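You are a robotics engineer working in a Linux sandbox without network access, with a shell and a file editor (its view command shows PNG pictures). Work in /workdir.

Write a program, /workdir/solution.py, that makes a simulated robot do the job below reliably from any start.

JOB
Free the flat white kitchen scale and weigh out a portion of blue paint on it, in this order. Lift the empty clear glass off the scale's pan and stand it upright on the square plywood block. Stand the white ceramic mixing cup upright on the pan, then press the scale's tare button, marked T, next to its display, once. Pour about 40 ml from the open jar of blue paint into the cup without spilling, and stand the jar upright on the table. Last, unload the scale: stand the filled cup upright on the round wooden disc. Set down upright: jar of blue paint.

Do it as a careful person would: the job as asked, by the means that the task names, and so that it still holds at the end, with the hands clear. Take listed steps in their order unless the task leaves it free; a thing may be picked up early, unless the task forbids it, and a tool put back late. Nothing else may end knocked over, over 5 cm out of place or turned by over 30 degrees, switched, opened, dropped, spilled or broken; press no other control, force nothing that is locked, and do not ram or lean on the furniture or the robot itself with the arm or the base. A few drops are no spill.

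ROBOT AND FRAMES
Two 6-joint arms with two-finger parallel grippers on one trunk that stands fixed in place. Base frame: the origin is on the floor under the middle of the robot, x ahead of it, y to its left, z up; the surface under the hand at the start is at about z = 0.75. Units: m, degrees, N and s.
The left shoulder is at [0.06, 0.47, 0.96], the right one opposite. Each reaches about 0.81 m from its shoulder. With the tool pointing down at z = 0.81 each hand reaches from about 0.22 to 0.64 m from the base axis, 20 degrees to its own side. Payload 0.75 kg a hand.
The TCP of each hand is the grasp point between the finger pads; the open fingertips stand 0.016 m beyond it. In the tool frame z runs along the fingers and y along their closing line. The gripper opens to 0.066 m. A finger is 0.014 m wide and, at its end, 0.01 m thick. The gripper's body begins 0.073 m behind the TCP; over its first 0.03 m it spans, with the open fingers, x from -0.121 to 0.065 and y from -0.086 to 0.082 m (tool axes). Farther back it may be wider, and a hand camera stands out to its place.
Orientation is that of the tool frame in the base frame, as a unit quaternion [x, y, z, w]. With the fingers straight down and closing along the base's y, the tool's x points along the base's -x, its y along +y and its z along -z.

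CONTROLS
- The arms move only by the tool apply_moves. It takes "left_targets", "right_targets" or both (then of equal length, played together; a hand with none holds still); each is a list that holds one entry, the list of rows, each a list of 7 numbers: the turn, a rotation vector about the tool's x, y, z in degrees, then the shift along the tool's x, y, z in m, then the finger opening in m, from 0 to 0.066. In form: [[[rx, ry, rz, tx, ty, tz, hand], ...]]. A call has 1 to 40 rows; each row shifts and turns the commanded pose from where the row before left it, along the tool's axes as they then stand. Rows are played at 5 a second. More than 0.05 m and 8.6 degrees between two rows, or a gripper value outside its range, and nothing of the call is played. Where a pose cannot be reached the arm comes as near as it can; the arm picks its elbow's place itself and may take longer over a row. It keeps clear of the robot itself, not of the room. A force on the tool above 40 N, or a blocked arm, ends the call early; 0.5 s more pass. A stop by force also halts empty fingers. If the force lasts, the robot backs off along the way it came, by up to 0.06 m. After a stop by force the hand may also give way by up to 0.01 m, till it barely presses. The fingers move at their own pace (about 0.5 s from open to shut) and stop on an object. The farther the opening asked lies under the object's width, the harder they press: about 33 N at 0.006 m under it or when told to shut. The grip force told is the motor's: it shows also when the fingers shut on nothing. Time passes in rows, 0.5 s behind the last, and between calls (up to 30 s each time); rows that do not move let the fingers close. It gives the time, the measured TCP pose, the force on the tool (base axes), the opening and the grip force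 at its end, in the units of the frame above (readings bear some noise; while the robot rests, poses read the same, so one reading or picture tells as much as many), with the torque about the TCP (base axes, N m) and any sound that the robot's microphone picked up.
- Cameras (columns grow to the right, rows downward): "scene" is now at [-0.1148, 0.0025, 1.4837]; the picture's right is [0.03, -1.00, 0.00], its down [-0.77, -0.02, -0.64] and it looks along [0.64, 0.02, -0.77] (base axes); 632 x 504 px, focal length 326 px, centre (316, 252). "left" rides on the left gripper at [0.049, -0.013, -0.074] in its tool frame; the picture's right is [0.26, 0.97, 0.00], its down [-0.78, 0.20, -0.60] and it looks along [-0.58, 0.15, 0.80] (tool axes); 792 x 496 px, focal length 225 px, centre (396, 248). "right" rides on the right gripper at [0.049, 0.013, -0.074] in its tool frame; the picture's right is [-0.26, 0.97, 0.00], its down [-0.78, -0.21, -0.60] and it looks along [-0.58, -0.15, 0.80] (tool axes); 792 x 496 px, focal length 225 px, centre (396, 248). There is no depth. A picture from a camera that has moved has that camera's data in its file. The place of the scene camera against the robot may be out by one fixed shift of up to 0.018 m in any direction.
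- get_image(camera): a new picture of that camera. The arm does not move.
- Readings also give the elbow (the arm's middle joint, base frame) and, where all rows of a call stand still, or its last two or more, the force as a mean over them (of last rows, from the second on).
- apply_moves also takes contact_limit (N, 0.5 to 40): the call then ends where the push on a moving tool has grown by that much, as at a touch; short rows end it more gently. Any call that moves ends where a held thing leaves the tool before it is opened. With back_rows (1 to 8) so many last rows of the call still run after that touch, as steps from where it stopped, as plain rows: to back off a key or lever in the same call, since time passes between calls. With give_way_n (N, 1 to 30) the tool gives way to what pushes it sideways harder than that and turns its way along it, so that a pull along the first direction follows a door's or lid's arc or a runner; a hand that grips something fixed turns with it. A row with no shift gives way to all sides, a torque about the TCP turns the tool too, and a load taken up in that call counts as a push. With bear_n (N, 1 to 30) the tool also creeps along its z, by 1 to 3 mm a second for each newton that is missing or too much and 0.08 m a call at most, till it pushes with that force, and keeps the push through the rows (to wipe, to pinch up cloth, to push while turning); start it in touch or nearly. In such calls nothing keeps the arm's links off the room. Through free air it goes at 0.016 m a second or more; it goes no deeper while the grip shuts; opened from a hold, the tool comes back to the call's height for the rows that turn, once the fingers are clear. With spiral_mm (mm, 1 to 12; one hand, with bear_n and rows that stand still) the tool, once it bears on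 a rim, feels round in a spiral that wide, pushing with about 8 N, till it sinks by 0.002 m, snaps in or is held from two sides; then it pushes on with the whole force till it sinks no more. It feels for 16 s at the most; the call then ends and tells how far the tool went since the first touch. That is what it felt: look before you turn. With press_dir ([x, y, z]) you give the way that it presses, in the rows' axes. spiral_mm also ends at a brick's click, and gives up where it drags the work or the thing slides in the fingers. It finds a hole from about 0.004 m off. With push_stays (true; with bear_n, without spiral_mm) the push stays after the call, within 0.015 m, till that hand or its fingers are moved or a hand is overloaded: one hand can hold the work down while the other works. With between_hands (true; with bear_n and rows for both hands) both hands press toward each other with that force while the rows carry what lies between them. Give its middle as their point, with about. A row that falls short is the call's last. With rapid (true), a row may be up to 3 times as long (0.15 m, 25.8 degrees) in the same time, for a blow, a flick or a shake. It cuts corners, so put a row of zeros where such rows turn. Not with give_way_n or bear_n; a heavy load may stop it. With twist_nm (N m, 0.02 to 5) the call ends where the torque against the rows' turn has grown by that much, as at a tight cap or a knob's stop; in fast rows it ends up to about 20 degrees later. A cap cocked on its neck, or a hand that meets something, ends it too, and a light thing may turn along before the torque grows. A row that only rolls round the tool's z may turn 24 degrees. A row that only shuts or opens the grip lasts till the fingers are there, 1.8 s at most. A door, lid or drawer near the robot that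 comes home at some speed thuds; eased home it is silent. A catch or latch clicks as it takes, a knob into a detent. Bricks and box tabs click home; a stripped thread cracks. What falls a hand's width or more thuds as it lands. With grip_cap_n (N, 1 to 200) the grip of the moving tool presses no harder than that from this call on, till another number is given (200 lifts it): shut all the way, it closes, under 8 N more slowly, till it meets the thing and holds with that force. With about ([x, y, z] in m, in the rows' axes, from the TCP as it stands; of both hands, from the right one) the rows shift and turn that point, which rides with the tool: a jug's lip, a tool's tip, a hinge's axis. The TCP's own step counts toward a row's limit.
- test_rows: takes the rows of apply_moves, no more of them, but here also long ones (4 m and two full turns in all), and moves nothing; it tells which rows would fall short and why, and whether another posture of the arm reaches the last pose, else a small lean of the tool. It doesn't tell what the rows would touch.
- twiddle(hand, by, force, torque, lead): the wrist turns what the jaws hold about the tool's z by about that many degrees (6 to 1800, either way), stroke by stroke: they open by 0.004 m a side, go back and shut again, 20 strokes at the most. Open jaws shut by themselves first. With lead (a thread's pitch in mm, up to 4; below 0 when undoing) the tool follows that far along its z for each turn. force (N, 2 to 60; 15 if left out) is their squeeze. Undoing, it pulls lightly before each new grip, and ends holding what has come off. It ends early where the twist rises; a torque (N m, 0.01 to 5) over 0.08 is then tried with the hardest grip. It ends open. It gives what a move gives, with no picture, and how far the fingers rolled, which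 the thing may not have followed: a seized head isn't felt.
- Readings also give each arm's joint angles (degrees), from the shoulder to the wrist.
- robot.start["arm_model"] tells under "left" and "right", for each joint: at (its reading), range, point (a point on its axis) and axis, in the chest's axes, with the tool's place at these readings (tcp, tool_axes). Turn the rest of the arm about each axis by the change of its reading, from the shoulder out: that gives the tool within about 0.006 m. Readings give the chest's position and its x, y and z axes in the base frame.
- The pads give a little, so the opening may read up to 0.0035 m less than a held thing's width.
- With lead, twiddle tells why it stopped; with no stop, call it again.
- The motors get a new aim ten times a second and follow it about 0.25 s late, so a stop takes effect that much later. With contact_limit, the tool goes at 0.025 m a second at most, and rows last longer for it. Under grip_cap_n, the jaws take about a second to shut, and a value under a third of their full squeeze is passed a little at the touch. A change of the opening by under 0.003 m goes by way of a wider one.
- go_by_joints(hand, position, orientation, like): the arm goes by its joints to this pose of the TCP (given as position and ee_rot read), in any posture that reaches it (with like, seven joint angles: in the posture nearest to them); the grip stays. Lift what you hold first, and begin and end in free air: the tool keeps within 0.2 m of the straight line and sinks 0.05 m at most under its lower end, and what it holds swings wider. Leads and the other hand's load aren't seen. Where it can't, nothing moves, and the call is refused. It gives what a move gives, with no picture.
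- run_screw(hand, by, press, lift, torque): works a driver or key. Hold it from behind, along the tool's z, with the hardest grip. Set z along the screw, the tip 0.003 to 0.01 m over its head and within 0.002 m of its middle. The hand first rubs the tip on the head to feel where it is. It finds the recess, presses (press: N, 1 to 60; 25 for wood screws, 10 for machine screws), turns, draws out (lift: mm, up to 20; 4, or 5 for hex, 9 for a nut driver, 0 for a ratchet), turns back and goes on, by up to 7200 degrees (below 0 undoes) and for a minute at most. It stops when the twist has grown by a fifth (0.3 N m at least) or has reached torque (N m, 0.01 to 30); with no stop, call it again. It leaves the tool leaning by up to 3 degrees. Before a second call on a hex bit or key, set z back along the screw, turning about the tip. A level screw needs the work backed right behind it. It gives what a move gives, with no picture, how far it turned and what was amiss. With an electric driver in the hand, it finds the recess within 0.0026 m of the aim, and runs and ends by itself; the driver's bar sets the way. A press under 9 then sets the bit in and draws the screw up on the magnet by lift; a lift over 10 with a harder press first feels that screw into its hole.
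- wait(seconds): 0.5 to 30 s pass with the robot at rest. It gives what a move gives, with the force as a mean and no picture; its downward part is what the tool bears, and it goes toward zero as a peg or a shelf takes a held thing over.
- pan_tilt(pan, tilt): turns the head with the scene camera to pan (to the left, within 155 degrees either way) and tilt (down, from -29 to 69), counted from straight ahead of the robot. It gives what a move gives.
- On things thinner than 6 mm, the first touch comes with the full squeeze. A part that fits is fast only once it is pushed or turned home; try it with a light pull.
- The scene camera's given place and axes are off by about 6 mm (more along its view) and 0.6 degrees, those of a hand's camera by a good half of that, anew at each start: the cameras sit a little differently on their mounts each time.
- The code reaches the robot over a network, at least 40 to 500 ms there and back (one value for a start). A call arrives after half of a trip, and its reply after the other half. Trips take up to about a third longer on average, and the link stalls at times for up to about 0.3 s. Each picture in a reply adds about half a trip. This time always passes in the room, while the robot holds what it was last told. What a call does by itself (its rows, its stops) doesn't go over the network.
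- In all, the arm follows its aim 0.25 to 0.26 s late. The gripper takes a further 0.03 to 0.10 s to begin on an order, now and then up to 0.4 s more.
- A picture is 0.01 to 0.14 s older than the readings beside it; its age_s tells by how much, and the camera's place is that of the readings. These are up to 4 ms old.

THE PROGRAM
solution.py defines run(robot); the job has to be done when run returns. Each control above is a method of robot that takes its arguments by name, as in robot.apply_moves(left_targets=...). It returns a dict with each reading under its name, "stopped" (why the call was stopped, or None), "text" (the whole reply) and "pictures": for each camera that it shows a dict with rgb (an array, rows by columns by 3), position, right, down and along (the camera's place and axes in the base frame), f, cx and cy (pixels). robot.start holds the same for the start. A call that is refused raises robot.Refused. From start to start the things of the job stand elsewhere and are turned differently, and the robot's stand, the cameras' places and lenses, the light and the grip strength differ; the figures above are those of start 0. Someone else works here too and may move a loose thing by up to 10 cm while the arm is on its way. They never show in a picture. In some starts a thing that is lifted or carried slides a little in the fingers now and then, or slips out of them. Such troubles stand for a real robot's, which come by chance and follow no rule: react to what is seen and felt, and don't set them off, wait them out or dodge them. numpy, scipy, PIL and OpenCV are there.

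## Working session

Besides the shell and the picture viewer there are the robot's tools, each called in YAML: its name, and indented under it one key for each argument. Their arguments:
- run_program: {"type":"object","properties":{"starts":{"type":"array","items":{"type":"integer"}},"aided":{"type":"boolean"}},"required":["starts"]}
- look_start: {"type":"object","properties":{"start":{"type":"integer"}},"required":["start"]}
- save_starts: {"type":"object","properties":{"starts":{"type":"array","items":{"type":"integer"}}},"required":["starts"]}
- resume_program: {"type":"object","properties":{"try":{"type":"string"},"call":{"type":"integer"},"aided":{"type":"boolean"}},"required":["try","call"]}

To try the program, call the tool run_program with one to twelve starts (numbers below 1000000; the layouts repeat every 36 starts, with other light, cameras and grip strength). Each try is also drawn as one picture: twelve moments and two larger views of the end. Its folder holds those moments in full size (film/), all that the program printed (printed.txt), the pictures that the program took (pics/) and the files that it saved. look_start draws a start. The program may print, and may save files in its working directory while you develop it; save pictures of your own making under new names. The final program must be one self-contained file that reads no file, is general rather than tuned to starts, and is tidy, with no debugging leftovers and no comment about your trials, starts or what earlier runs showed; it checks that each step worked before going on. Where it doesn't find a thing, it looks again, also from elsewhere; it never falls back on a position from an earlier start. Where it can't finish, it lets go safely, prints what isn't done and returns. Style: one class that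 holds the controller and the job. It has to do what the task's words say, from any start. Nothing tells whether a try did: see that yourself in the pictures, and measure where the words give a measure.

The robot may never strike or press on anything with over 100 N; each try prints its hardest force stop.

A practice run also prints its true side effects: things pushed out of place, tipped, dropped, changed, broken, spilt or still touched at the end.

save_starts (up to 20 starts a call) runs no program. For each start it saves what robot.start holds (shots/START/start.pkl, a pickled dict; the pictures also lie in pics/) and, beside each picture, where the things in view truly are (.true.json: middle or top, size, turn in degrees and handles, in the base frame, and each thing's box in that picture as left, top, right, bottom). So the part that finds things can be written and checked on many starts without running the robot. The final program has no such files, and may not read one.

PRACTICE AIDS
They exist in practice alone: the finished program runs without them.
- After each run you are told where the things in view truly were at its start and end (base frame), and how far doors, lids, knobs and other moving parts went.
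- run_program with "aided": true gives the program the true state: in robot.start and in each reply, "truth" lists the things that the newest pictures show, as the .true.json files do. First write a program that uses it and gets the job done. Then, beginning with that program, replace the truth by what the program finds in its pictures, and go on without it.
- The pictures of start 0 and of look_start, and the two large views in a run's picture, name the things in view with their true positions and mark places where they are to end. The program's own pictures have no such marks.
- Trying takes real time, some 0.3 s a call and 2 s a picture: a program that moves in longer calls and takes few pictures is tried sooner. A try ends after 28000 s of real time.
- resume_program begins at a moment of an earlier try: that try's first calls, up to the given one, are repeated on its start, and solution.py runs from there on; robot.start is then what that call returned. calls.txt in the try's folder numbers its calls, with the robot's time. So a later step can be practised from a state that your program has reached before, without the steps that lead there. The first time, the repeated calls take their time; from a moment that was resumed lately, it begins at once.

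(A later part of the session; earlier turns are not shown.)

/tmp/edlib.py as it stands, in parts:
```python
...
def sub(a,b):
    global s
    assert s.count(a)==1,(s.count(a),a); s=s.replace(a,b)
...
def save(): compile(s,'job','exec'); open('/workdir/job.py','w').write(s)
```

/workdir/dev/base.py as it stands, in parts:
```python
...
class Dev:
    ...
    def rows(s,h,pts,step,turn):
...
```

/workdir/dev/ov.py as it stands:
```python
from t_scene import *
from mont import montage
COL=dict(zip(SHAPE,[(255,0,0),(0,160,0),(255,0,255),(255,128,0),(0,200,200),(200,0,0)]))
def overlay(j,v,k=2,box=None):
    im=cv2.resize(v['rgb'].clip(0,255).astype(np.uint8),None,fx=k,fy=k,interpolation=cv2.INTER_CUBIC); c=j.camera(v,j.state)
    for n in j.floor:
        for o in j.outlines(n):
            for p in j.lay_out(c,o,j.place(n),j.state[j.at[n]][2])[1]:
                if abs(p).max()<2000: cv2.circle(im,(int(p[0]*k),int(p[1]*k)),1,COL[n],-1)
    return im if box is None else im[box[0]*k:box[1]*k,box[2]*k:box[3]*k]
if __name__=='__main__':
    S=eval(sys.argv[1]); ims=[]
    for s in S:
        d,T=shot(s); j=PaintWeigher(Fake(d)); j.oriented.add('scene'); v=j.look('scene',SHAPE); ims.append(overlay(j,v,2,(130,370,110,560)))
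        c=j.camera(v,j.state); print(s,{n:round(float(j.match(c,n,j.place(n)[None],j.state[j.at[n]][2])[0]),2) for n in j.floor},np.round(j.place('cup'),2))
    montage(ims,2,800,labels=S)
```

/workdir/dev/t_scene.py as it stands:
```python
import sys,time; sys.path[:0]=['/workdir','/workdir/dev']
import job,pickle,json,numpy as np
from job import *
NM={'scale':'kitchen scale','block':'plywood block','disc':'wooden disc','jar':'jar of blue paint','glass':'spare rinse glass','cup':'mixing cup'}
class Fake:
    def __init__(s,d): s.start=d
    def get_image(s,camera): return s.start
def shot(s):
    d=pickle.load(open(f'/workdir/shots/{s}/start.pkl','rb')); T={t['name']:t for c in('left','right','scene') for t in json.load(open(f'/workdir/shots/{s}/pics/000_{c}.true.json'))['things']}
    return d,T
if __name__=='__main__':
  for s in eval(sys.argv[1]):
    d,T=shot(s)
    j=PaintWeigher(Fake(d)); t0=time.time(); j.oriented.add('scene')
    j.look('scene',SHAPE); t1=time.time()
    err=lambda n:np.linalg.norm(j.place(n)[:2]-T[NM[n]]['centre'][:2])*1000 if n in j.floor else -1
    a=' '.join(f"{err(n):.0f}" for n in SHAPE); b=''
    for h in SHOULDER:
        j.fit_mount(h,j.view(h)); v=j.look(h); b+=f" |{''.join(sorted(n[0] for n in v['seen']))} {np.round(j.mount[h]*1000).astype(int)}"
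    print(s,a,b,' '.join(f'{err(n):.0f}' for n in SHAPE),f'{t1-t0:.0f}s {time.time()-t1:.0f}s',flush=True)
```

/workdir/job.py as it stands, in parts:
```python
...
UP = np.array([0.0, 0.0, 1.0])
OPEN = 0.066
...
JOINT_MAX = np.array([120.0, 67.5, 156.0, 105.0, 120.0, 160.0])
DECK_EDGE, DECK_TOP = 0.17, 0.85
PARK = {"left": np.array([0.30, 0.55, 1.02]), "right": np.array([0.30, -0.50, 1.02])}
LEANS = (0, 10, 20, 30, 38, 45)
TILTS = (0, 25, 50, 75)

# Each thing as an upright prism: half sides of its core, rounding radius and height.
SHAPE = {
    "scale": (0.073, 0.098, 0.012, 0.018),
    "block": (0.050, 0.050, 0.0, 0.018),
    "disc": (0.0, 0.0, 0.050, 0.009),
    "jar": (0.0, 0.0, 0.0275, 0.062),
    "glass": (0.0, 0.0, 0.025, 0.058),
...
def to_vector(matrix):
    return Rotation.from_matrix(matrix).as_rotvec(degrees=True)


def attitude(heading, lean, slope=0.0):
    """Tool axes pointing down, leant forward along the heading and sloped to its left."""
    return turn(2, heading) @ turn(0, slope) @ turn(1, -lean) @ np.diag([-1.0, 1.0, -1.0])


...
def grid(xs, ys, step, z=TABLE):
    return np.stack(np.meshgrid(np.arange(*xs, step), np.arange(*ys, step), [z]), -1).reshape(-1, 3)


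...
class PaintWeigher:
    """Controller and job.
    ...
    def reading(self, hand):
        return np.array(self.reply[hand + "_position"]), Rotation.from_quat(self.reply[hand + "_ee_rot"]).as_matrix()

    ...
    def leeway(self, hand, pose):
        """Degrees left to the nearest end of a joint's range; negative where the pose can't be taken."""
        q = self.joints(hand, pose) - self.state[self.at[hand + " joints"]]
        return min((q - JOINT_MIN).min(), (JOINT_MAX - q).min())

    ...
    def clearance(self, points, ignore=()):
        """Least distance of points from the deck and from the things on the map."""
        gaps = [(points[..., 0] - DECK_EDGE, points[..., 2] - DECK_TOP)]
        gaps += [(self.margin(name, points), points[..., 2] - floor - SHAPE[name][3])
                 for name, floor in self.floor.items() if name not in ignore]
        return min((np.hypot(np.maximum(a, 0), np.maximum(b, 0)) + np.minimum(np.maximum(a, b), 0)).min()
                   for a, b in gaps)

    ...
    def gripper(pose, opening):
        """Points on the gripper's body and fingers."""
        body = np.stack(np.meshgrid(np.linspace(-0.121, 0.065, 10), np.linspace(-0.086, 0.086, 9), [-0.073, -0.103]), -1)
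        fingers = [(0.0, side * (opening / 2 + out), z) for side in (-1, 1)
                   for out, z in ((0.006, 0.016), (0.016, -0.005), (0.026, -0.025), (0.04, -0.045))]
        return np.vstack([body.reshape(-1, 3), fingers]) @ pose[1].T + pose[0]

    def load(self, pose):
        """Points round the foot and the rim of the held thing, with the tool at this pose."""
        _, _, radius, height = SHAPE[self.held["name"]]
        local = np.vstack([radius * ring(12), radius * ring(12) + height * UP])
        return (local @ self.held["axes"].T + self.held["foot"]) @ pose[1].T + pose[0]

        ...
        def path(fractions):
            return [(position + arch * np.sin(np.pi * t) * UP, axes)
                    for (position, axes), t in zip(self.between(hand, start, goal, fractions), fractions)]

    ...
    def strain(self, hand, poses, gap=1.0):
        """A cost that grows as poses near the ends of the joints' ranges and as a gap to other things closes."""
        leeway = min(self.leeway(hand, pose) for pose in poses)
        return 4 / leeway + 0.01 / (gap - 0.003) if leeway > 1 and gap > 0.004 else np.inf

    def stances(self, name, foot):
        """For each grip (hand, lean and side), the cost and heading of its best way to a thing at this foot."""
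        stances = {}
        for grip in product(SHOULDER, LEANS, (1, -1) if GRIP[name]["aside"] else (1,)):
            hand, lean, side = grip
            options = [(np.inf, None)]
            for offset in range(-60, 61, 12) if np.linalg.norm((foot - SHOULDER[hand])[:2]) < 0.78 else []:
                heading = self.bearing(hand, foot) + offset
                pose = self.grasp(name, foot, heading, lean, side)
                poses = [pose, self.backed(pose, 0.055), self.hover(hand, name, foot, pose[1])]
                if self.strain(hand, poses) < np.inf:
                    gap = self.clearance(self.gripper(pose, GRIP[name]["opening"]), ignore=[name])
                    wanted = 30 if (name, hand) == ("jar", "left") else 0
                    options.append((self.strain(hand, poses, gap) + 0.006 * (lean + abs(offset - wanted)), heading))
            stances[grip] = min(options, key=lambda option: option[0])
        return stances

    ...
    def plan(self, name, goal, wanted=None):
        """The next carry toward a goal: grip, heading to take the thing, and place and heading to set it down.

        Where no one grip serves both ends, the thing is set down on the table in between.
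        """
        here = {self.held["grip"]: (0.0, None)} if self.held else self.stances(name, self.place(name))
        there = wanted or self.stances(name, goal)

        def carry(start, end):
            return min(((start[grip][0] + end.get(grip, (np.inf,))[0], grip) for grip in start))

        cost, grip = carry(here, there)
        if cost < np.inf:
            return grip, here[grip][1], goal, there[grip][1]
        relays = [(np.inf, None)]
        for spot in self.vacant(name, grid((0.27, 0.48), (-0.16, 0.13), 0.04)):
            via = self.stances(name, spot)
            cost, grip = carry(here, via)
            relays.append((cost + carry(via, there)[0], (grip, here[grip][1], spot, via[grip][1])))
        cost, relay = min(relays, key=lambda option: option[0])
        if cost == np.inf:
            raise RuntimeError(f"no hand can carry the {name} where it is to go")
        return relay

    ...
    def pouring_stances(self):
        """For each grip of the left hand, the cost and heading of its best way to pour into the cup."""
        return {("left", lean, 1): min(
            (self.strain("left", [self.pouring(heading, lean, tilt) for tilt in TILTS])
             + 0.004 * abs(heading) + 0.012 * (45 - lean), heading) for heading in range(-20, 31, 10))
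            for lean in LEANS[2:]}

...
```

```bash
cd /workdir; cat dev/wrap.py; cat dev/lg.sh; cat dev/t_plan.py; cat dev/edlib.py; nproc
```

```text
import sys,time,pickle,copy,traceback; sys.path[:0]=['/workdir','/workdir/dev']
import numpy as np, job
from job import *
np.set_printoptions(precision=1,suppress=True,linewidth=220)
NM={'kitchen scale':'scale','plywood block':'block','wooden disc':'disc','jar of blue paint':'jar','spare rinse glass':'glass','mixing cup':'cup'}
KEEP=('state','covariance','floor','held','mount','lens','oriented','command','opening','parked','pressed','poured','reply')
class Rob:
    def __init__(s,r,j): s.r=r; s.j=j; s.start=r.start; s.Refused=r.Refused; s.n=0
    def __getattr__(s,name):
        f=getattr(s.r,name)
        def g(**k):
            r=f(**k); s.n+=1; s.j.called(name,k,r); return r
        return g
class Dbg(PaintWeigher):
    def __init__(s,robot):
        s.f=open('mylog.txt','w'); s.T={}; s.looks=[]; s.calls=[]; s.depth=0; s.t0=time.time(); s.t=0
        super().__init__(Rob(robot,s)); s.truth(robot.start)
    def say(s,*a): print(f'{s.robot.n:3d} {s.t:5.0f}',' '*s.depth,*a,file=s.f,flush=True)
    def truth(s,r):
        for t in r.get('truth',[]):
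            n=NM.get(t['name'])
            if n:
                c=np.array(t['centre']); o=s.T.get(n)
                if o is not None and (np.abs(c-o[0]).max()>0.0015 or abs(t['tilt']-o[1])>1) and not(s.held and s.held['name']==n): s.say('   TRUE',n,'moved',(c-o[0])*1000,'tilt',t['tilt'])
                s.T[n]=(c,t['tilt'],t['yaw'])
            if 'button' in t['name'] and t['now']>0.0003: s.say('   TRUE button',t['now'])
    def called(s,name,k,r):
        s.t=r.get('time_s',s.t); s.truth(r)
        if name=='apply_moves':
            h='left' if 'left_targets' in k else 'right'; p=np.array(r[h+'_position']); R=Rotation.from_quat(r[h+'_ee_rot']).as_matrix(); c=s.command[h]; x=''
            if s.held and s.held['name'] in s.T and s.held['hand']==h:
                tp,tR=s.corrected(h,(p,R),s.state); n=s.held['name']; x=f"{n} off {(s.T[n][0]-tp-tR@(s.held['foot']+s.held['axes']@UP*SHAPE[n][3]/2))*1000} tilt {s.T[n][1]}"
            s.say('  mv',h[0],len(k[h+'_targets'][0]),p*1000,'lag',(p-c[0])*1000,'F',np.array(r[h+'_ft_force']),'w',round(r[h+'_width']*1000,1),x,r['stopped'] or '',r.get('sound','') or '')
            s.calls.append((s.robot.n,h,c,{a:b for a,b in r.items() if a not in('pictures','truth')}))
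    def look(s,eye,wanted=(),anywhere=False):
        snap=copy.deepcopy({k:getattr(s,k) for k in KEEP if k!='reply'}); snap['reply']={k:v for k,v in s.reply.items() if k not in('pictures','arm_model')}
        old={n:s.place(n) for n in s.floor}; v=super().look(eye,wanted,anywhere)
        s.looks.append(dict(n=s.robot.n,eye=eye,wanted=set(wanted),anywhere=anywhere,snap=snap,pic=s.pic,T=dict(s.T),post=(s.state.copy(),dict(s.floor)),seen=v['seen']))
        e=' '.join(f"{n}{(s.place(n)-old.get(n,s.place(n)))[:2]*1000}"+(f"e{(s.place(n)-s.T[n][0])[:2]*1000}" if n in s.T else '') for n in SHAPE if n in v['seen'])
        s.say('look',eye,e,'q',s.state[s.at[eye+' joints']] if eye!='scene' else ''); return v
    def prepare(s,name,picture):
        s.pic=dict(picture,rgb=cv2.imencode('.png',picture['rgb'])[1]); return super().prepare(name,picture)
    def read_display(s,v): g=super().read_display(v); s.say('DISPLAY',g); return g
    def save(s): pickle.dump((s.looks,s.calls),open('log.pkl','wb')); print(f'sim {s.t:.0f}s real {time.time()-s.t0:.0f}s calls {s.robot.n} pics {len(s.looks)}')
def wrap(n):
    f=getattr(PaintWeigher,n)
    def g(s,*a,**k):
        s.say(n,*[x if not isinstance(x,np.ndarray) else x*1000 for x in a if isinstance(x,(str,int,float,np.ndarray)) or n=='pick']); s.depth+=1
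        try: return f(s,*a,**k)
        except RuntimeError as e: s.say('RAISE',e); raise
        finally: s.depth-=1
    setattr(Dbg,n,g)
for n in 'pick put find feel_down release tare pour set_aside recover check park visit'.split(): wrap(n)
def run(robot):
    j=Dbg(robot)
    try: j.run()
    except Exception: traceback.print_exc(limit=-3); j.say(traceback.format_exc())
    finally: j.save()
#!/bin/bash
# lg.sh RUN from to : compact log
awk -v a=$2 -v b=$3 '$1>=a && $1<=b' /workdir/runs/$1*/mylog.txt | grep -v " park " | sed 's/  */ /g; s/\[ /[/g' | cut -c1-${4:-150}
from t_scene import *
np.set_printoptions(precision=2,suppress=True,linewidth=200)
for s in eval(sys.argv[1]):
    d,T=shot(s); j=PaintWeigher(Fake(d)); t0=time.time()
    for h in SHOULDER: j.fit_mount(h,j.view(h))
    j.overview=j.view('scene')
    for n in SHAPE: j.enter(n,[*T[NM[n]]['centre'][:2],T[NM[n]]['yaw']])
    out=[]
    def do(n,goal,wanted=None):
        o=n[0]+':'
        for i in range(3):
            try: grip,take,spot,drop=j.plan(n,goal,wanted)
            except RuntimeError: o+='FAIL'; break
            o+=f" {grip[0][0]}{grip[1]}{'+-'[grip[2]<0] if n=='cup' else ''}({take-j.bearing(grip[0],j.place(n)):.0f},{j.stances(n,j.place(n))[grip][0]:.1f})"
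            if spot is goal and wanted: break
            j.enter(n,[*spot[:2],0])
            if spot is goal: o+=f"[{j.stances(n,spot)[grip][0]:.1f}]"; break
        out.append(o)
    do('glass',j.seat('block')); do('cup',j.seat('scale')); W=j.pouring_stances(); do('jar',j.place('cup'),W)
    out.append(' '.join(f'{g[1]}:{c:.1f}@{h}' for g,(c,h) in W.items())); do('cup',j.seat('disc'))
    print(s,' | '.join(out),f'{time.time()-t0:.0f}s',flush=True)
s=open('/workdir/job.py').read()
def sub(a,b):
    global s
    assert s.count(a)==1,(s.count(a),a); s=s.replace(a,b)
def cut(a,b,new):
    global s
    assert s.count(a)==1,(s.count(a),a)
    i=s.index(a); j=s.index(b,i); s=s[:i]+new+s[j:]
def save(): compile(s,'job','exec'); open('/workdir/job.py','w').write(s)
2
```

```bash
cd /workdir; cp solution.py dev/sol_wrap.py; cat solution.py; cat > solution.py <<'EOF'
import sys; sys.path[:0]=['/workdir','/workdir/dev']
import numpy as np, pickle
from job import *
def run(robot):
    j=PaintWeigher(robot); out=[]
    def test(hand,pose):
        a=j.reading(hand); mid=(pose[0]+0.13*UP,pose[1]); rows=[]
        for b in (mid,pose):
            rows.append([*to_vector(a[1].T@b[1]),*(a[1].T@(b[0]-a[0])),0.066]); a=b
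        r=robot.test_rows(**{hand+'_targets':[rows]})
        return r
    r=test('right',(np.array([0.218,-0.146,0.79]),attitude(27,0))); print(r['text'][:700]); print([k for k in r])
    for hand,y in (('right',-0.146),('left',0.25),('left',0.40),('right',-0.30)):
        for heading in (0,30,60,-30,-60):
            line=''
            for x in (0.20,0.22,0.24,0.26,0.28):
                pose=(np.array([x,y,0.79]),attitude(heading,0)); r=test(hand,pose); out.append((hand,x,y,heading,r['text']))
                line+=f" {x}:{'ok' if 'short' not in r['text'] or 'none' in r['text'][:60].lower() else 'X'}({j.clearance(j.gripper(pose,OPEN))*1000:.0f},{j.leeway(hand,pose):.0f})"
    pickle.dump(out,open('out.pkl','wb'))
EOF
```

```text
import sys; sys.path.insert(0,'/workdir/dev')
from wrap import run
```

run_program:
  starts: [10]

```text
start 10: the program ran to its end; ended at 8 s after 101 calls; force stops 0; side effects: none; picture: runs/013_start10/film.png
truly, at the start (base frame, m): spare rinse glass middle [0.4, 0.168, 0.797], turned -90.0 degrees; plywood block middle [0.426, -0.194, 0.759], turned 132.0 degrees; mixing cup middle [0.228, 0.341, 0.776], turned 166.0 degrees; kitchen scale pan top [0.4, 0.168, 0.768], turned 0.0 degrees; kitchen scale tare button middle [0.455, 0.064, 0.769], slid to -0.0 (shut 0.0, open 0.002); jar of blue paint middle [0.323, -0.041, 0.781], turned 44.0 degrees; white table top [0.619, -0.412, 0.75], turned -90.0 degrees; wooden disc middle [0.556, 0.439, 0.754], turned -121.0 degrees; kitchen scale middle [0.4, 0.15, 0.759], turned 0.0 degrees
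truly, at the end (base frame, m): spare rinse glass middle [0.4, 0.168, 0.797], turned -90.0 degrees; plywood block middle [0.426, -0.194, 0.759], turned 132.0 degrees; mixing cup middle [0.228, 0.341, 0.776], turned 166.0 degrees; kitchen scale pan top [0.4, 0.168, 0.768], turned 0.0 degrees; kitchen scale tare button middle [0.455, 0.064, 0.769], slid to -0.0 (shut 0.0, open 0.002); jar of blue paint middle [0.323, -0.041, 0.781], turned 44.0 degrees; white table top [0.619, -0.412, 0.75], turned -90.0 degrees; wooden disc middle [0.556, 0.439, 0.754], turned -121.0 degrees; kitchen scale middle [0.4, 0.15, 0.759], turned 0.0 degrees
truly, parts that move: kitchen scale tare button slides from 0 (shut) to 2 (open) mm: -0 at the start, -0 to -0 on the way, -0 at the end
every row is in reach
['stopped', 'text', 'every row is in reach', 'pictures']
```

```bash
cd /workdir; python -c "
import pickle
o=pickle.load(open('runs/013_start10/out.pkl','rb'))
for a in o:
    if a[4]!='every row is in reach': print(a[:4],a[4][:200])
"; bash dev/lg.sh 012_start10 0 400 | grep -n -B14 -m1 RAISE
```

```text
('right', 0.2, -0.146, 30) right hand would fall short: row 2 (row 2: the arm would meet the robot's body; short by 0.057 m and 0.0 degrees; no clear posture reaches the last pose from here)
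('right', 0.2, -0.146, 60) right hand would fall short: row 2 (row 2: the arm would meet the robot's body; short by 0.057 m and 0.0 degrees; no clear posture reaches the last pose from here)
('right', 0.22, -0.146, 60) right hand would fall short: row 2 (row 2: the arm would meet the robot's body; short by 0.027 m and 0.0 degrees; no clear posture reaches the last pose from here; it does with the tool turned by [-8.
('right', 0.2, -0.146, -30) right hand would fall short: row 2 (row 2: the arm would meet the robot's body; short by 0.058 m and 0.0 degrees; no clear posture reaches the last pose from here)
('right', 0.2, -0.146, -60) right hand would fall short: row 2 (row 2: the arm would meet the robot's body; short by 0.058 m and 0.0 degrees; no clear posture reaches the last pose from here)
('right', 0.22, -0.146, -60) right hand would fall short: row 2 (row 2: the arm would meet the robot's body; short by 0.027 m and 0.0 degrees; no clear posture reaches the last pose from here; it does with the tool turned by [-15
('left', 0.2, 0.25, 30) left hand would fall short: row 2 (row 2: the arm would meet the robot's body; short by 0.061 m and 0.0 degrees; no clear posture reaches the last pose from here)
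('left', 0.2, 0.25, 60) left hand would fall short: row 2 (row 2: the arm would meet the robot's body; short by 0.061 m and 0.0 degrees; no clear posture reaches the last pose from here)
('left', 0.22, 0.25, 60) left hand would fall short: row 2 (row 2: the arm would meet the robot's body; short by 0.03 m and 0.0 degrees; no clear posture reaches the last pose from here; it does with the tool turned by [-8.0,
('left', 0.2, 0.25, -30) left hand would fall short: row 2 (row 2: the arm would meet the robot's body; short by 0.061 m and 0.0 degrees; no clear posture reaches the last pose from here)
('left', 0.2, 0.25, -60) left hand would fall short: row 2 (row 2: the arm would meet the robot's body; short by 0.061 m and 0.0 degrees; no clear posture reaches the last pose from here)
('left', 0.22, 0.25, -60) left hand would fall short: row 2 (row 2: the arm would meet the robot's body; short by 0.03 m and 0.0 degrees; no clear posture reaches the last pose from here; it does with the tool turned by [-15.0
('left', 0.2, 0.4, 30) left hand would fall short: row 2 (row 2: the arm would meet the robot's body; short by 0.08 m and 0.0 degrees; no clear posture reaches the last pose from here)
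('left', 0.22, 0.4, 30) left hand would fall short: row 2 (row 2: the arm would meet the robot's body; short by 0.023 m and 0.0 degrees; no clear posture reaches the last pose from here; it does with the tool turned by [-8.0
('left', 0.2, 0.4, 60) left hand would fall short: row 2 (row 2: the arm would meet the robot's body; short by 0.095 m and 0.0 degrees; no clear posture reaches the last pose from here)
('left', 0.22, 0.4, 60) left hand would fall short: row 2 (row 2: the arm would meet the robot's body; short by 0.042 m and 0.0 degrees; no clear posture reaches the last pose from here; it does with the tool turned by [-8.0
('left', 0.24, 0.4, 60) left hand would fall short: row 2 (row 2: the arm would meet the robot's body; short by 0.013 m and 0.0 degrees; no clear posture reaches the last pose from here; it does with the tool turned by [-13.
('left', 0.2, 0.4, -30) left hand would fall short: row 2 (row 2: the arm would meet the robot's body; short by 0.062 m and 0.0 degrees; no clear posture reaches the last pose from here)
('left', 0.22, 0.4, -30) left hand would fall short: row 2 (row 2: the arm would meet the robot's body; short by 0.009 m and 0.0 degrees; no clear posture reaches the last pose from here; it does with the tool turned by [-13.
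('left', 0.2, 0.4, -60) left hand would fall short: row 2 (row 2: the arm would meet the robot's body; short by 0.063 m and 0.0 degrees; no clear posture reaches the last pose from here)
('left', 0.22, 0.4, -60) left hand would fall short: row 2 (row 2: the arm would meet the robot's body; short by 0.031 m and 0.0 degrees; no clear posture reaches the last pose from here; it does with the tool turned by [-15.
('right', 0.2, -0.3, 30) right hand would fall short: row 2 (row 2: the arm would meet the robot's body; short by 0.059 m and 0.0 degrees; no clear posture reaches the last pose from here)
('right', 0.2, -0.3, 60) right hand would fall short: row 2 (row 2: the arm would meet the robot's body; short by 0.061 m and 0.0 degrees; no clear posture reaches the last pose from here)
('right', 0.22, -0.3, 60) right hand would fall short: row 2 (row 2: the arm would meet the robot's body; short by 0.03 m and 0.0 degrees; no clear posture reaches the last pose from here; it does with the tool turned by [-8.0
('right', 0.2, -0.3, -30) right hand would fall short: row 2 (row 2: the arm would meet the robot's body; short by 0.061 m and 0.0 degrees; no clear posture reaches the last pose from here)
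('right', 0.2, -0.3, -60) right hand would fall short: row 2 (row 2: the arm would meet the robot's body; short by 0.061 m and 0.0 degrees; no clear posture reaches the last pose from here)
('right', 0.22, -0.3, -60) right hand would fall short: row 2 (row 2: the arm would meet the robot's body; short by 0.031 m and 0.0 degrees; no clear posture reaches the last pose from here; it does with the tool turned by [-15
41- 36 88 mv l 37 [298.5 553.1 1024.1] lag [3.9 0.9 -3.8] F [12.1 2.5 3.5] w 65.8 
42- 37 93 mv r 20 [309.5 -118.7 905.3] lag [-0.7 -2.7 4. ] F [-7.5 -12.9 -0.3] w 65.7 
43- 38 93 look right block[0. 0.4]e[4.2 -4.2] jar[0.4 0.3]e[3.2 -0.8] glass[-1.4 -0.1]e[1.6 -1.7] q [-2.2 -1. 0.2 4.6 1.4 1.9]
44- 39 95 TRUE glass moved [-49. -30. 0.] tilt 0
45- 39 95 mv r 9 [269. -115.3 838.3] lag [4.2 3.3 8.8] F [2.6 2. 6.2] w 65.7 
46- 40 95 look right scale[0.6 0.5]e[5. 0.6] block[1.2 1. ]e[5.4 -3.2] glass[-48.5 -28.9]e[2.2 -0.6] q [-2.1 -1. 0.3 4.6 1.2 1.9]
47- 41 102 mv r 7 [269.3 -116.1 912.7] lag [-0. -3. -12.9] F [1.6 -0.9 -8.9] w 65.7 
48- 41 102 pick glass ('right', 0, 1) 27.44357238794447
49- 42 105 mv r 7 [257.4 -126.5 906.3] lag [1.3 0.4 -6.6] F [8.5 15.2 -1.4] w 65.7 
50- 43 105 look right scale[-0.1 -0.2]e[5. 0.4] block[-0.7 -0.3]e[4.8 -3.5] jar[-0.7 0.5]e[3.1 0. ] glass[-0.6 -0.4]e[1.5 -1. ] q [-2.1 -1.1 0.5 4.5 1.1 
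51- 44 108 mv r 9 [218.2 -146.5 837.8] lag [3.3 3.9 7.5] F [1.5 2.6 6.8] w 65.7 
52- 45 108 look right scale[-0.3 -0.2]e[4.7 0.2] block[-0.9 -0.1]e[3.9 -3.6] jar[-0.3 0.2]e[2.8 0.2] glass[-0.6 0.3]e[1. -0.7] q [-2. -1.1 0.6 4.6 1.1 2.
53- 46 109 mv r 3 [218. -146.3 826.1] lag [3.1 4.2 7.1] F [1.1 2.7 5.8] w 65.7 
54- 47 110 mv r 3 [217.6 -146. 819.7] lag [3.6 5.2 24.6] F [1.1 1.9 7.4] w 65.7 
55: 47 110 RAISE the right hand was stopped (out of reach)
```

```bash
cd /workdir; cat > solution.py <<'EOF'
import sys; sys.path[:0]=['/workdir','/workdir/dev']
import numpy as np, pickle
from job import *
def run(robot):
    j=PaintWeigher(robot); out=[]
    def test(hand,pose,op):
        a=j.reading(hand); mid=(pose[0]+0.10*UP+[0.05,0,0],pose[1]); rows=[]
        for b in (mid,pose):
            rows.append([*to_vector(a[1].T@b[1]),*(a[1].T@(b[0]-a[0])),op]); a=b
        return robot.test_rows(**{hand+'_targets':[rows]})['text']
    cases=[('right',-0.16,h,l,z,0.066) for h in (0,15,30,45,60,90) for l in (-20,0,10,20,30,45) for z in (0.782,0.80)]
    cases+=[('right',-0.16,h,0,0.795,0.03) for h in (0,30,60,90)]+[('left',y,h,l,0.795,0.036) for y in (0.2,0.3,0.38) for h in (0,-30,-60,30) for l in (-20,0)]
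    for hand,y,heading,lean,z,op in cases:
        lo,hi=0.17,0.33; why=''
        for i in range(6):
            x=(lo+hi)/2; t=test(hand,(np.array([x,y,z]),attitude(heading,lean)),op)
            if t.startswith('every'): hi=x
            else: lo=x; why=t
        out.append((hand,y,heading,lean,z,op,hi,why))
    pickle.dump(out,open('out.pkl','wb'))
EOF
```

```text
(no output)
```

run_program:
  starts: [10]

```text
start 10: the program ran to its end; ended at 45 s after 600 calls; force stops 0; side effects: none; picture: runs/014_start10/film.png
truly, at the start (base frame, m): spare rinse glass middle [0.4, 0.168, 0.797], turned -90.0 degrees; plywood block middle [0.426, -0.194, 0.759], turned 132.0 degrees; mixing cup middle [0.228, 0.341, 0.776], turned 166.0 degrees; kitchen scale pan top [0.4, 0.168, 0.768], turned 0.0 degrees; kitchen scale tare button middle [0.455, 0.064, 0.769], slid to -0.0 (shut 0.0, open 0.002); jar of blue paint middle [0.323, -0.041, 0.781], turned 44.0 degrees; white table top [0.619, -0.412, 0.75], turned -90.0 degrees; wooden disc middle [0.556, 0.439, 0.754], turned -121.0 degrees; kitchen scale middle [0.4, 0.15, 0.759], turned 0.0 degrees
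truly, at the end (base frame, m): spare rinse glass middle [0.4, 0.168, 0.797], turned -90.0 degrees; plywood block middle [0.426, -0.194, 0.759], turned 132.0 degrees; mixing cup middle [0.228, 0.341, 0.776], turned 166.0 degrees; kitchen scale pan top [0.4, 0.168, 0.768], turned 0.0 degrees; kitchen scale tare button middle [0.455, 0.064, 0.769], slid to -0.0 (shut 0.0, open 0.002); jar of blue paint middle [0.323, -0.041, 0.781], turned 44.0 degrees; white table top [0.619, -0.412, 0.75], turned -90.0 degrees; wooden disc middle [0.556, 0.439, 0.754], turned -121.0 degrees; kitchen scale middle [0.4, 0.15, 0.759], turned 0.0 degrees
truly, parts that move: kitchen scale tare button slides from 0 (shut) to 2 (open) mm: -0 at the start, -0 to -0 on the way, -0 at the end
```

```bash
cd /workdir; cp dev/sol_wrap.py solution.py; python -c "
import pickle,numpy as np
from job import *
o=pickle.load(open('runs/014_start10/out.pkl','rb'))
def gap(p):
    a,b=p[:,0]-0.17,p[:,2]-0.85
    return (np.hypot(np.maximum(a,0),np.maximum(b,0))+np.minimum(np.maximum(a,b),0)).min()
for hand,y,h,l,z,op,x,why in o:
    g=gap(PaintWeigher.gripper((np.array([x,y,z]),attitude(h,l)),op))
    print(hand[0],y,h,l,z,op,'x %.3f gap %.0f'%(x,g*1000),'' if 'body' in why else why[33:90])
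" | paste - - | column -t -s$'\t'
```

```text
bash: column: command not found
```

```bash
cd /workdir; python -c "
import pickle,numpy as np
from job import *
o=pickle.load(open('runs/014_start10/out.pkl','rb'))
def gap(p):
    a,b=p[:,0]-0.17,p[:,2]-0.85
    return (np.hypot(np.maximum(a,0),np.maximum(b,0))+np.minimum(np.maximum(a,b),0)).min()
for hand,y,h,l,z,op,x,why in o:
    g=gap(PaintWeigher.gripper((np.array([x,y,z]),attitude(h,l)),op))
    print(hand[0],y,h,l,z,op,'x %.3f gap %.0f'%(x,g*1000),'' if 'body' in why else why[43:70])
" | paste - - -
```

```text
r -0.16 0 -20 0.782 0.066 x 0.188 gap 12 	r -0.16 0 -20 0.8 0.066 x 0.188 gap 12 	r -0.16 0 0 0.782 0.066 x 0.203 gap 5 
r -0.16 0 0 0.8 0.066 x 0.190 gap 20 	r -0.16 0 10 0.782 0.066 x 0.210 gap -7 	r -0.16 0 10 0.8 0.066 x 0.195 gap 11 
r -0.16 0 20 0.782 0.066 x 0.250 gap -6 	r -0.16 0 20 0.8 0.066 x 0.203 gap -4 	r -0.16 0 30 0.782 0.066 x 0.275 gap -3 
r -0.16 0 30 0.8 0.066 x 0.223 gap -19 	r -0.16 0 45 0.782 0.066 x 0.280 gap -9 	r -0.16 0 45 0.8 0.066 x 0.280 gap -9 
r -0.16 15 -20 0.782 0.066 x 0.198 gap 12 	r -0.16 15 -20 0.8 0.066 x 0.198 gap 12 	r -0.16 15 0 0.782 0.066 x 0.215 gap 5 
r -0.16 15 0 0.8 0.066 x 0.205 gap 16 	r -0.16 15 10 0.782 0.066 x 0.225 gap -7 	r -0.16 15 10 0.8 0.066 x 0.210 gap 11 
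r -0.16 15 20 0.782 0.066 x 0.253 gap -22 	r -0.16 15 20 0.8 0.066 x 0.215 gap -4 	r -0.16 15 30 0.782 0.066 x 0.273 gap -11 
r -0.16 15 30 0.8 0.066 x 0.235 gap -19 	r -0.16 15 45 0.782 0.066 x 0.280 gap -27 	r -0.16 15 45 0.8 0.066 x 0.280 gap -23 
r -0.16 30 -20 0.782 0.066 x 0.210 gap 9 	r -0.16 30 -20 0.8 0.066 x 0.210 gap 16 	r -0.16 30 0 0.782 0.066 x 0.228 gap 5 
r -0.16 30 0 0.8 0.066 x 0.218 gap 11 	r -0.16 30 10 0.782 0.066 x 0.235 gap -7 	r -0.16 30 10 0.8 0.066 x 0.220 gap 7 
r -0.16 30 20 0.782 0.066 x 0.242 gap -22 	r -0.16 30 20 0.8 0.066 x 0.228 gap -4 	r -0.16 30 30 0.782 0.066 x 0.270 gap -23 
r -0.16 30 30 0.8 0.066 x 0.245 gap -19 	r -0.16 30 45 0.782 0.066 x 0.283 gap -33 	r -0.16 30 45 0.8 0.066 x 0.278 gap -23 
r -0.16 45 -20 0.782 0.066 x 0.220 gap 5 	r -0.16 45 -20 0.8 0.066 x 0.220 gap 9 	r -0.16 45 0 0.782 0.066 x 0.237 gap 5 
r -0.16 45 0 0.8 0.066 x 0.228 gap 6 	r -0.16 45 10 0.782 0.066 x 0.242 gap -7 	r -0.16 45 10 0.8 0.066 x 0.230 gap 3 
r -0.16 45 20 0.782 0.066 x 0.250 gap -22 	r -0.16 45 20 0.8 0.066 x 0.235 gap -4 	r -0.16 45 30 0.782 0.066 x 0.260 gap -36 
r -0.16 45 30 0.8 0.066 x 0.250 gap -19 	r -0.16 45 45 0.782 0.066 x 0.328 gap 13 1: the arm can't take that 	r -0.16 45 45 0.8 0.066 x 0.315 gap 0 the arm can't take that pos
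r -0.16 60 -20 0.782 0.066 x 0.230 gap 2 	r -0.16 60 -20 0.8 0.066 x 0.230 gap 4 	r -0.16 60 0 0.782 0.066 x 0.240 gap 5 
r -0.16 60 0 0.8 0.066 x 0.232 gap -1 	r -0.16 60 10 0.782 0.066 x 0.245 gap -7 	r -0.16 60 10 0.8 0.066 x 0.235 gap -2 
r -0.16 60 20 0.782 0.066 x 0.250 gap -22 	r -0.16 60 20 0.8 0.066 x 0.237 gap -4 	r -0.16 60 30 0.782 0.066 x 0.280 gap -11 the arm can't take that pos
r -0.16 60 30 0.8 0.066 x 0.283 gap -8 the arm can't take that pos	r -0.16 60 45 0.782 0.066 x 0.280 gap -24 	r -0.16 60 45 0.8 0.066 x 0.260 gap -33 the arm can't take that pos
r -0.16 90 -20 0.782 0.066 x 0.237 gap -19 	r -0.16 90 -20 0.8 0.066 x 0.235 gap -21 	r -0.16 90 0 0.782 0.066 x 0.235 gap -8 
r -0.16 90 0 0.8 0.066 x 0.235 gap -5 	r -0.16 90 10 0.782 0.066 x 0.237 gap -7 	r -0.16 90 10 0.8 0.066 x 0.235 gap -6 
r -0.16 90 20 0.782 0.066 x 0.237 gap -19 	r -0.16 90 20 0.8 0.066 x 0.235 gap -8 	r -0.16 90 30 0.782 0.066 x 0.237 gap -19 
r -0.16 90 30 0.8 0.066 x 0.235 gap -19 	r -0.16 90 45 0.782 0.066 x 0.253 gap -4 	r -0.16 90 45 0.8 0.066 x 0.235 gap -21 
r -0.16 0 0 0.795 0.03 x 0.190 gap 18 	r -0.16 30 0 0.795 0.03 x 0.218 gap 18 	r -0.16 60 0 0.795 0.03 x 0.232 gap 15 
r -0.16 90 0 0.795 0.03 x 0.235 gap 10 	l 0.2 0 -20 0.795 0.036 x 0.188 gap 12 	l 0.2 0 0 0.795 0.036 x 0.190 gap 18 
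l 0.2 -30 -20 0.795 0.036 x 0.210 gap 22 	l 0.2 -30 0 0.795 0.036 x 0.218 gap 18 	l 0.2 -60 -20 0.795 0.036 x 0.228 gap 8 
l 0.2 -60 0 0.795 0.036 x 0.232 gap 12 	l 0.2 30 -20 0.795 0.036 x 0.210 gap 22 	l 0.2 30 0 0.795 0.036 x 0.218 gap 18 
l 0.3 0 -20 0.795 0.036 x 0.188 gap 12 	l 0.3 0 0 0.795 0.036 x 0.190 gap 18 	l 0.3 -30 -20 0.795 0.036 x 0.210 gap 22 
l 0.3 -30 0 0.795 0.036 x 0.218 gap 18 	l 0.3 -60 -20 0.795 0.036 x 0.228 gap 8 	l 0.3 -60 0 0.795 0.036 x 0.232 gap 12 
l 0.3 30 -20 0.795 0.036 x 0.210 gap 22 	l 0.3 30 0 0.795 0.036 x 0.218 gap 18 	l 0.38 0 -20 0.795 0.036 x 0.188 gap 12 
l 0.38 0 0 0.795 0.036 x 0.198 gap 18 	l 0.38 -30 -20 0.795 0.036 x 0.210 gap 22 	l 0.38 -30 0 0.795 0.036 x 0.218 gap 18 
l 0.38 -60 -20 0.795 0.036 x 0.228 gap 8 	l 0.38 -60 0 0.795 0.036 x 0.232 gap 12 	l 0.38 30 -20 0.795 0.036 x 0.210 gap 22 
l 0.38 30 0 0.795 0.036 x 0.225 gap 18 		
```

```bash
cd /workdir; cat > /tmp/e.py <<'EOF'
exec(open('/workdir/dev/edlib.py').read())
sub("""DECK_EDGE, DECK_TOP = 0.17, 0.85
""","""DECK_EDGE, DECK_TOP = 0.17, 0.85
# The robot keeps this hull round its fingers off its own deck (tool axes).
HULL = np.array([(np.interp(z, (-0.068, -0.05), (0.033, 0.02)), y, z)
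                 for y in (-0.065, 0.065) for z in np.linspace(-0.068, 0.016, 8)])
""")
sub("LEANS = (0, 10, 20, 30, 38, 45)","LEANS = (-15, 0, 10, 20, 30, 38, 45)")
sub("""        leeway = min(self.leeway(hand, pose) for pose in poses)
        return 4""","""        leeway = min(self.leeway(hand, pose) for pose in poses)
        gap = min(gap, self.clearance(HULL @ poses[0][1].T + poses[0][0], ignore=SHAPE) - 0.006)
        return 4""")
sub("""0.006 * (lean + abs(offset - wanted)), heading))
            stances[grip] = min(options, key=lambda option: option[0])""","""0.006 * (abs(lean) + abs(offset - wanted)), heading))
            stances[grip] = min(options, key=lambda option: option[0])""")
sub("for lean in LEANS[2:]}","for lean in LEANS if lean >= 20}")
sub("grid((0.27, 0.48), (-0.16, 0.13), 0.04)","grid((0.28, 0.50), (-0.16, 0.13), 0.03)")
save()
EOF
python /tmp/e.py; cd dev; export OMP_NUM_THREADS=1; (python t_plan.py "range(0,18)" > /tmp/p1.txt &  python t_plan.py "range(18,36)" > /tmp/p2.txt; wait); cat /tmp/p1.txt /tmp/p2.txt | sed 's/20:[^|]*|//'
```

```text
0 g: r45(0,1.2)[1.3] | c: l0+(0,0.2)[0.6] | j: l45(0,1.8) |  c: l20+(0,0.6)[0.8] 3s
1 g: l38(-48,1.2)[1.0] | c: l0+(0,0.2)[0.5] | j: l45(24,1.2) |  c: l10+(0,0.6)[0.6] 3s
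2 g: l20(0,0.9)[1.1] | c: l0+(0,0.2)[0.5] | j: l38(12,1.1) |  c: l20-(0,0.7)[0.8] 2s
3 g: r45(0,1.2)[1.2] | c: l0+(0,0.2)[0.6] | j: l45(24,0.9) |  c: l20+(0,0.6)[0.7] 3s
4 g: l10(0,0.8) r0(0,0.5)[0.7] | c: l0+(0,0.2)[0.5] | j: l45(24,0.8) |  c: l0+(0,0.5)[0.6] 7s
5 g: l45(48,1.2)[1.2] | c: l0+(0,0.4)[0.5] | j: l45(0,1.4) |  c: l20-(0,0.7)[0.7] 3s
6 g: l10(0,0.8) r0(0,0.4)[0.7] | c: l0+(0,0.2)[0.5] | j: l45(24,1.1) |  c: l10+(0,0.6)[0.6] 8s
7 g: l38(-36,1.2)[1.1] | c: l0+(0,0.3)[0.5] | j: l38(0,0.9) |  c: l10-(0,0.6)[0.6] 3s
8 g: r38(0,1.6)[1.4] | c: l0+(0,0.2)[0.6] | j: l45(24,1.0) |  c: l30-(12,0.8)[0.9] 3s
9 g: l45(-48,1.2)[1.7] | c: l0+(0,0.4)[0.5] | j: l20(60,0.8) |  c: l10+(0,0.6)[0.7] 2s
10 g: r45(0,1.9)[1.2] | c: l0+(-60,1.1)[0.5] | j: l45(60,1.1) |  c: l0-(0,0.5)[0.5] 3s
11 g: l20(0,1.1)[1.2] | c: l0-(48,1.0)[0.5] | j: l45(36,1.0) |  c: l0+(0,0.5)[0.5] 3s
12 g: r45(0,1.9)[1.3] | c: l0+(-60,1.1)[0.5] | j: l45(24,1.0) |  c: l0+(0,0.5)[0.5] 3s
13 g: r45(0,1.9)[1.4] | c: l0+(0,0.3)[0.5] | j: l45(24,1.0) |  c: l0-(0,0.5)[0.5] 3s
14 g: l38(-48,1.2)[1.7] | c: l0+(-12,0.9)[0.5] | j: l30(-24,0.9) |  c: l10+(0,0.6)[0.6] 3s
15 g: r45(0,1.2)[1.3] | c: l0+(0,0.3)[0.6] | j: r10(0,0.4) l45(24,0.9) |  c: l10+(0,0.6)[0.6] 7s
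16 g: r38(0,1.1)[1.2] | c: l0+(0,0.6)[0.5] | j: l38(24,0.8) |  c: l10+(0,0.5)[0.6] 3s
17 g: l20(0,0.9)[1.1] | c: l0+(0,0.3)[0.5] | j: r0(0,0.4) l45(-24,1.3) |  c: l10+(0,0.5)[0.6] 4s
18 g: r45(0,1.9)[1.2] | c: l0-(24,0.7)[0.5] | j: l45(36,1.0) |  c: l10+(0,0.6)[0.7] 3s
19 g: l30(-36,1.1)[1.0] | c: l0+(0,0.2)[0.6] | j: l45(-12,3.5) |  c: l20-(0,0.6)[0.8] 3s
20 g: l10(0,0.8) r0(0,0.5)[0.7] | c: l0+(0,0.3)[0.5] | j: l38(24,0.8) |  c: l0-(0,0.5)[0.5] 7s
21 g: l20(0,1.0)[1.2] | c: l0+(0,0.3)[0.5] | j: l45(24,1.3) |  c: l0+(0,0.5)[0.5] 3s
22 g: l45(48,1.2)[1.5] | c: l0+(0,0.5)[0.5] | j: l45(36,1.0) |  c: l10-(0,0.6)[0.6] 3s
23 g: l45(-48,1.2)[2.0] | c: l0+(0,0.3)[0.5] | j: l38(24,0.9) |  c: l0+(0,0.5)[0.5] 3s
24 g: r45(0,1.9)[1.2] | c: l0+(0,0.2)[0.5] | j: l38(24,0.8) |  c: l10-(0,0.6)[0.6] 3s
25 g: r45(0,1.9)[1.7] | c: l0+(0,0.2)[0.5] | j: l45(-36,1.2) |  c: l10-(0,0.6)[0.6] 3s
26 g: l20(0,0.9)[0.9] | c: l0+(-12,0.7)[0.5] | j: l45(-24,2.6) |  c: l10+(0,0.6)[0.6] 3s
27 g: l10(0,0.8) r0(-12,0.6)[0.7] | c: l0+(0,0.3)[0.5] | j: l45(24,1.1) |  c: l10-(0,0.6)[0.6] 7s
28 g: r30(0,1.0)[1.2] | c: l0+(0,0.6)[0.5] | j: l38(12,0.9) |  c: l0-(0,0.5)[0.5] 3s
29 g: l20(0,0.9)[1.0] | c: l0+(0,0.4)[0.5] | j: l45(-24,1.4) |  c: l20-(0,0.7)[0.8] 2s
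30 g: l10(0,0.8) r0(0,0.5)[0.7] | c: l0+(0,0.4)[0.5] | j: l20(60,0.8) |  c: l10-(0,0.6)[0.7] 7s
31 g: l20(0,0.9)[1.3] | c: l0+(0,0.3)[0.5] | j: l45(0,1.4) |  c: l10-(0,0.6)[0.6] 3s
32 g: l20(0,0.9)[1.0] | c: l0+(0,0.2)[0.5] | j: l38(24,0.9) |  c: l20-(0,0.7)[1.0] 3s
33 g: l38(-36,1.1)[1.2] | c: l0+(0,0.2)[0.6] | j: r10(0,0.4) l45(24,1.0) |  c: l10-(0,0.6)[0.6] 6s
34 g: r45(0,1.9)[1.2] | c: l0+(0,0.2)[0.5] | j: l45(24,1.1) |  c: l10-(0,0.6)[0.6] 3s
35 g: l30(-36,1.1)[1.0] | c: l0+(0,0.6)[0.5] | j: l38(24,0.9) |  c: l20-(0,0.7)[0.9] 2s
```

```bash
cd /workdir; bash dev/lg.sh 012_start0 36 47 210; python - <<'EOF'
import json
for s in (17,19,26):
    import glob
    f=glob.glob(f'/workdir/shots/{s}/pics/*scene*.true.json')[0]
    d=json.load(open(f)); d=d if isinstance(d,list) else d.get('things',d)
    print(s,[(t['name'][-8:],t['centre'][:2]) for t in d if 'centre' in t])
EOF
```

```text
 36 94 mv r 7 [274.4 -194.1 850.1] lag [-1.3 2. -2.8] F [6.8 6.9 -8.2] w 65.9 
 37 96 mv r 8 [274.1 -235.3 926.6] lag [-4. 0.6 -3.8] F [-1.8 2.5 -9.8] w 65.9 
 38 96 look right scale[-0. 0.7]e[2.2 -2.9] block[0. 2.3]e[-0.2 -6.7] disc[0. 1.9]e[11.9 11.4] jar[-0.3 0.6]e[3.3 -2.8] glass[0.5 -3.1]e[-0.3 -6.4] cup[0.9 0.9]e[13.3 -13.2] q [-0.3 0.2 0.1 -1.4 0.7 -2.2]
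 38 96 pick cup ('left', 0, 1) -18.985062587850354
 39 104 mv r 29 [301.7 -495.4 1020.4] lag [-2.4 1.3 -6.3] F [2.6 1.4 -7.4] w 65.9 
 40 107 mv l 15 [490.6 336.8 905.9] lag [-2.5 1.7 2.6] F [-15.7 3.9 -0.6] w 35.8 
 41 107 look left scale[-1.5 1.4]e[0.6 -1.5] q [0.6 -0.2 0.2 -1.1 0.5 2. ]
 42 107 look scene scale[0.2 -0.5]e[0.8 -1.9] block[0.1 0.3]e[-1.1 -5.5] disc[-4.1 -11.7]e[5.8 1.4] jar[0.6 -3.1]e[2.7 -4.6] glass[0.1 0.5]e[-1.1 -5.2] cup[-12.7 14. ]e[-1.7 2.1] q 
 42 107 pick cup ('left', 0, 1) -17.568548358579513
 43 112 mv l 2 [477.5 352.6 902.1] lag [-0.1 -4.3 -7.9] F [17.8 -4.9 -1. ] w 35.8 
 44 112 look left scale[-0.4 0.4]e[0.4 -1.6] q [0.5 -0.2 0.2 -1. 0.6 1.8]
 45 112 look scene scale[0.3 -0.2]e[0.7 -1.7] block[0.2 -0. ]e[-1.1 -5.4] disc[0.6 0.3]e[5.9 2.1] jar[0.4 -0.3]e[2.8 -4.5] glass[-0. -0.]e[-1.4 -5. ] cup[-0. 0.2]e[-2.3 2.6] q 
 45 112 pick cup ('left', 0, 1) -17.535211686548873
 46 116 mv l 2 [477.7 359.6 905. ] lag [-0.7 -3.2 -8.2] F [17.5 -3.5 -0.7] w 35.8 
 47 116 look left scale[0.3 -0.1]e[0.9 -1.8] cup[3.1 -2.9]e[0.7 -0.3] q [0.5 -0.3 0.2 -1. 0.6 1.8]
17 [('se glass', [0.4, 0.118]), ('od block', [0.293, -0.115]), ('xing cup', [0.335, 0.283]), ('e button', [0.455, 0.014]), ('ue paint', [0.453, -0.156]), ('den disc', [0.586, 0.383]), ('en scale', [0.4, 0.1])]
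19 [('se glass', [0.45, 0.118]), ('od block', [0.311, -0.138]), ('xing cup', [0.366, 0.34]), ('ue paint', [0.45, -0.134]), ('den disc', [0.667, 0.265]), ('en scale', [0.45, 0.1])]
26 [('se glass', [0.45, 0.218]), ('od block', [0.383, -0.063]), ('xing cup', [0.272, 0.425]), ('ue paint', [0.498, -0.073]), ('den disc', [0.62, 0.451]), ('en scale', [0.45, 0.2])]
```

```bash
cd /workdir/dev; cat rp.py; OMP_NUM_THREADS=1 python rp.py 012_start0 "[38,41,44,47]" 2 700 "(0,330,100,700)"
```

```text
import sys,pickle,glob,copy; sys.path[:0]=['/workdir','/workdir/dev']
from ov import *
class Rp:
    def __init__(s,l): s.l=l; s.start=l['snap']['reply']
    def get_image(s,camera): p=s.l['pic']; return {'pictures':{camera:dict(p,rgb=cv2.imdecode(p['rgb'],1))}}
def logs(run): return pickle.load(open(glob.glob(f'/workdir/runs/{run}*')[0]+'/log.pkl','rb'))
def restore(l,post=False):
    j=PaintWeigher(Rp(l))
    for k,v in copy.deepcopy(l['snap']).items(): setattr(j,k,v)
    if post: j.state,j.floor=l['post'][0].copy(),dict(l['post'][1])
    return j
def byn(run): return {l['n']:l for l in logs(run)[0]}
if __name__=='__main__':
    L=byn(sys.argv[1]); N=eval(sys.argv[2]); ims=[]; box=eval(sys.argv[5]) if len(sys.argv)>5 else None
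    for n in N:
        j=restore(L[n],True); im=overlay(j,j.view(L[n]['eye']),2,box); ims.append(im if box else cv2.resize(im,(1584,992)))
    montage(ims,int(sys.argv[3]),int(sys.argv[4]),labels=[f"{n} {L[n]['eye']} {sorted(L[n]['seen'])}" for n in N])
```

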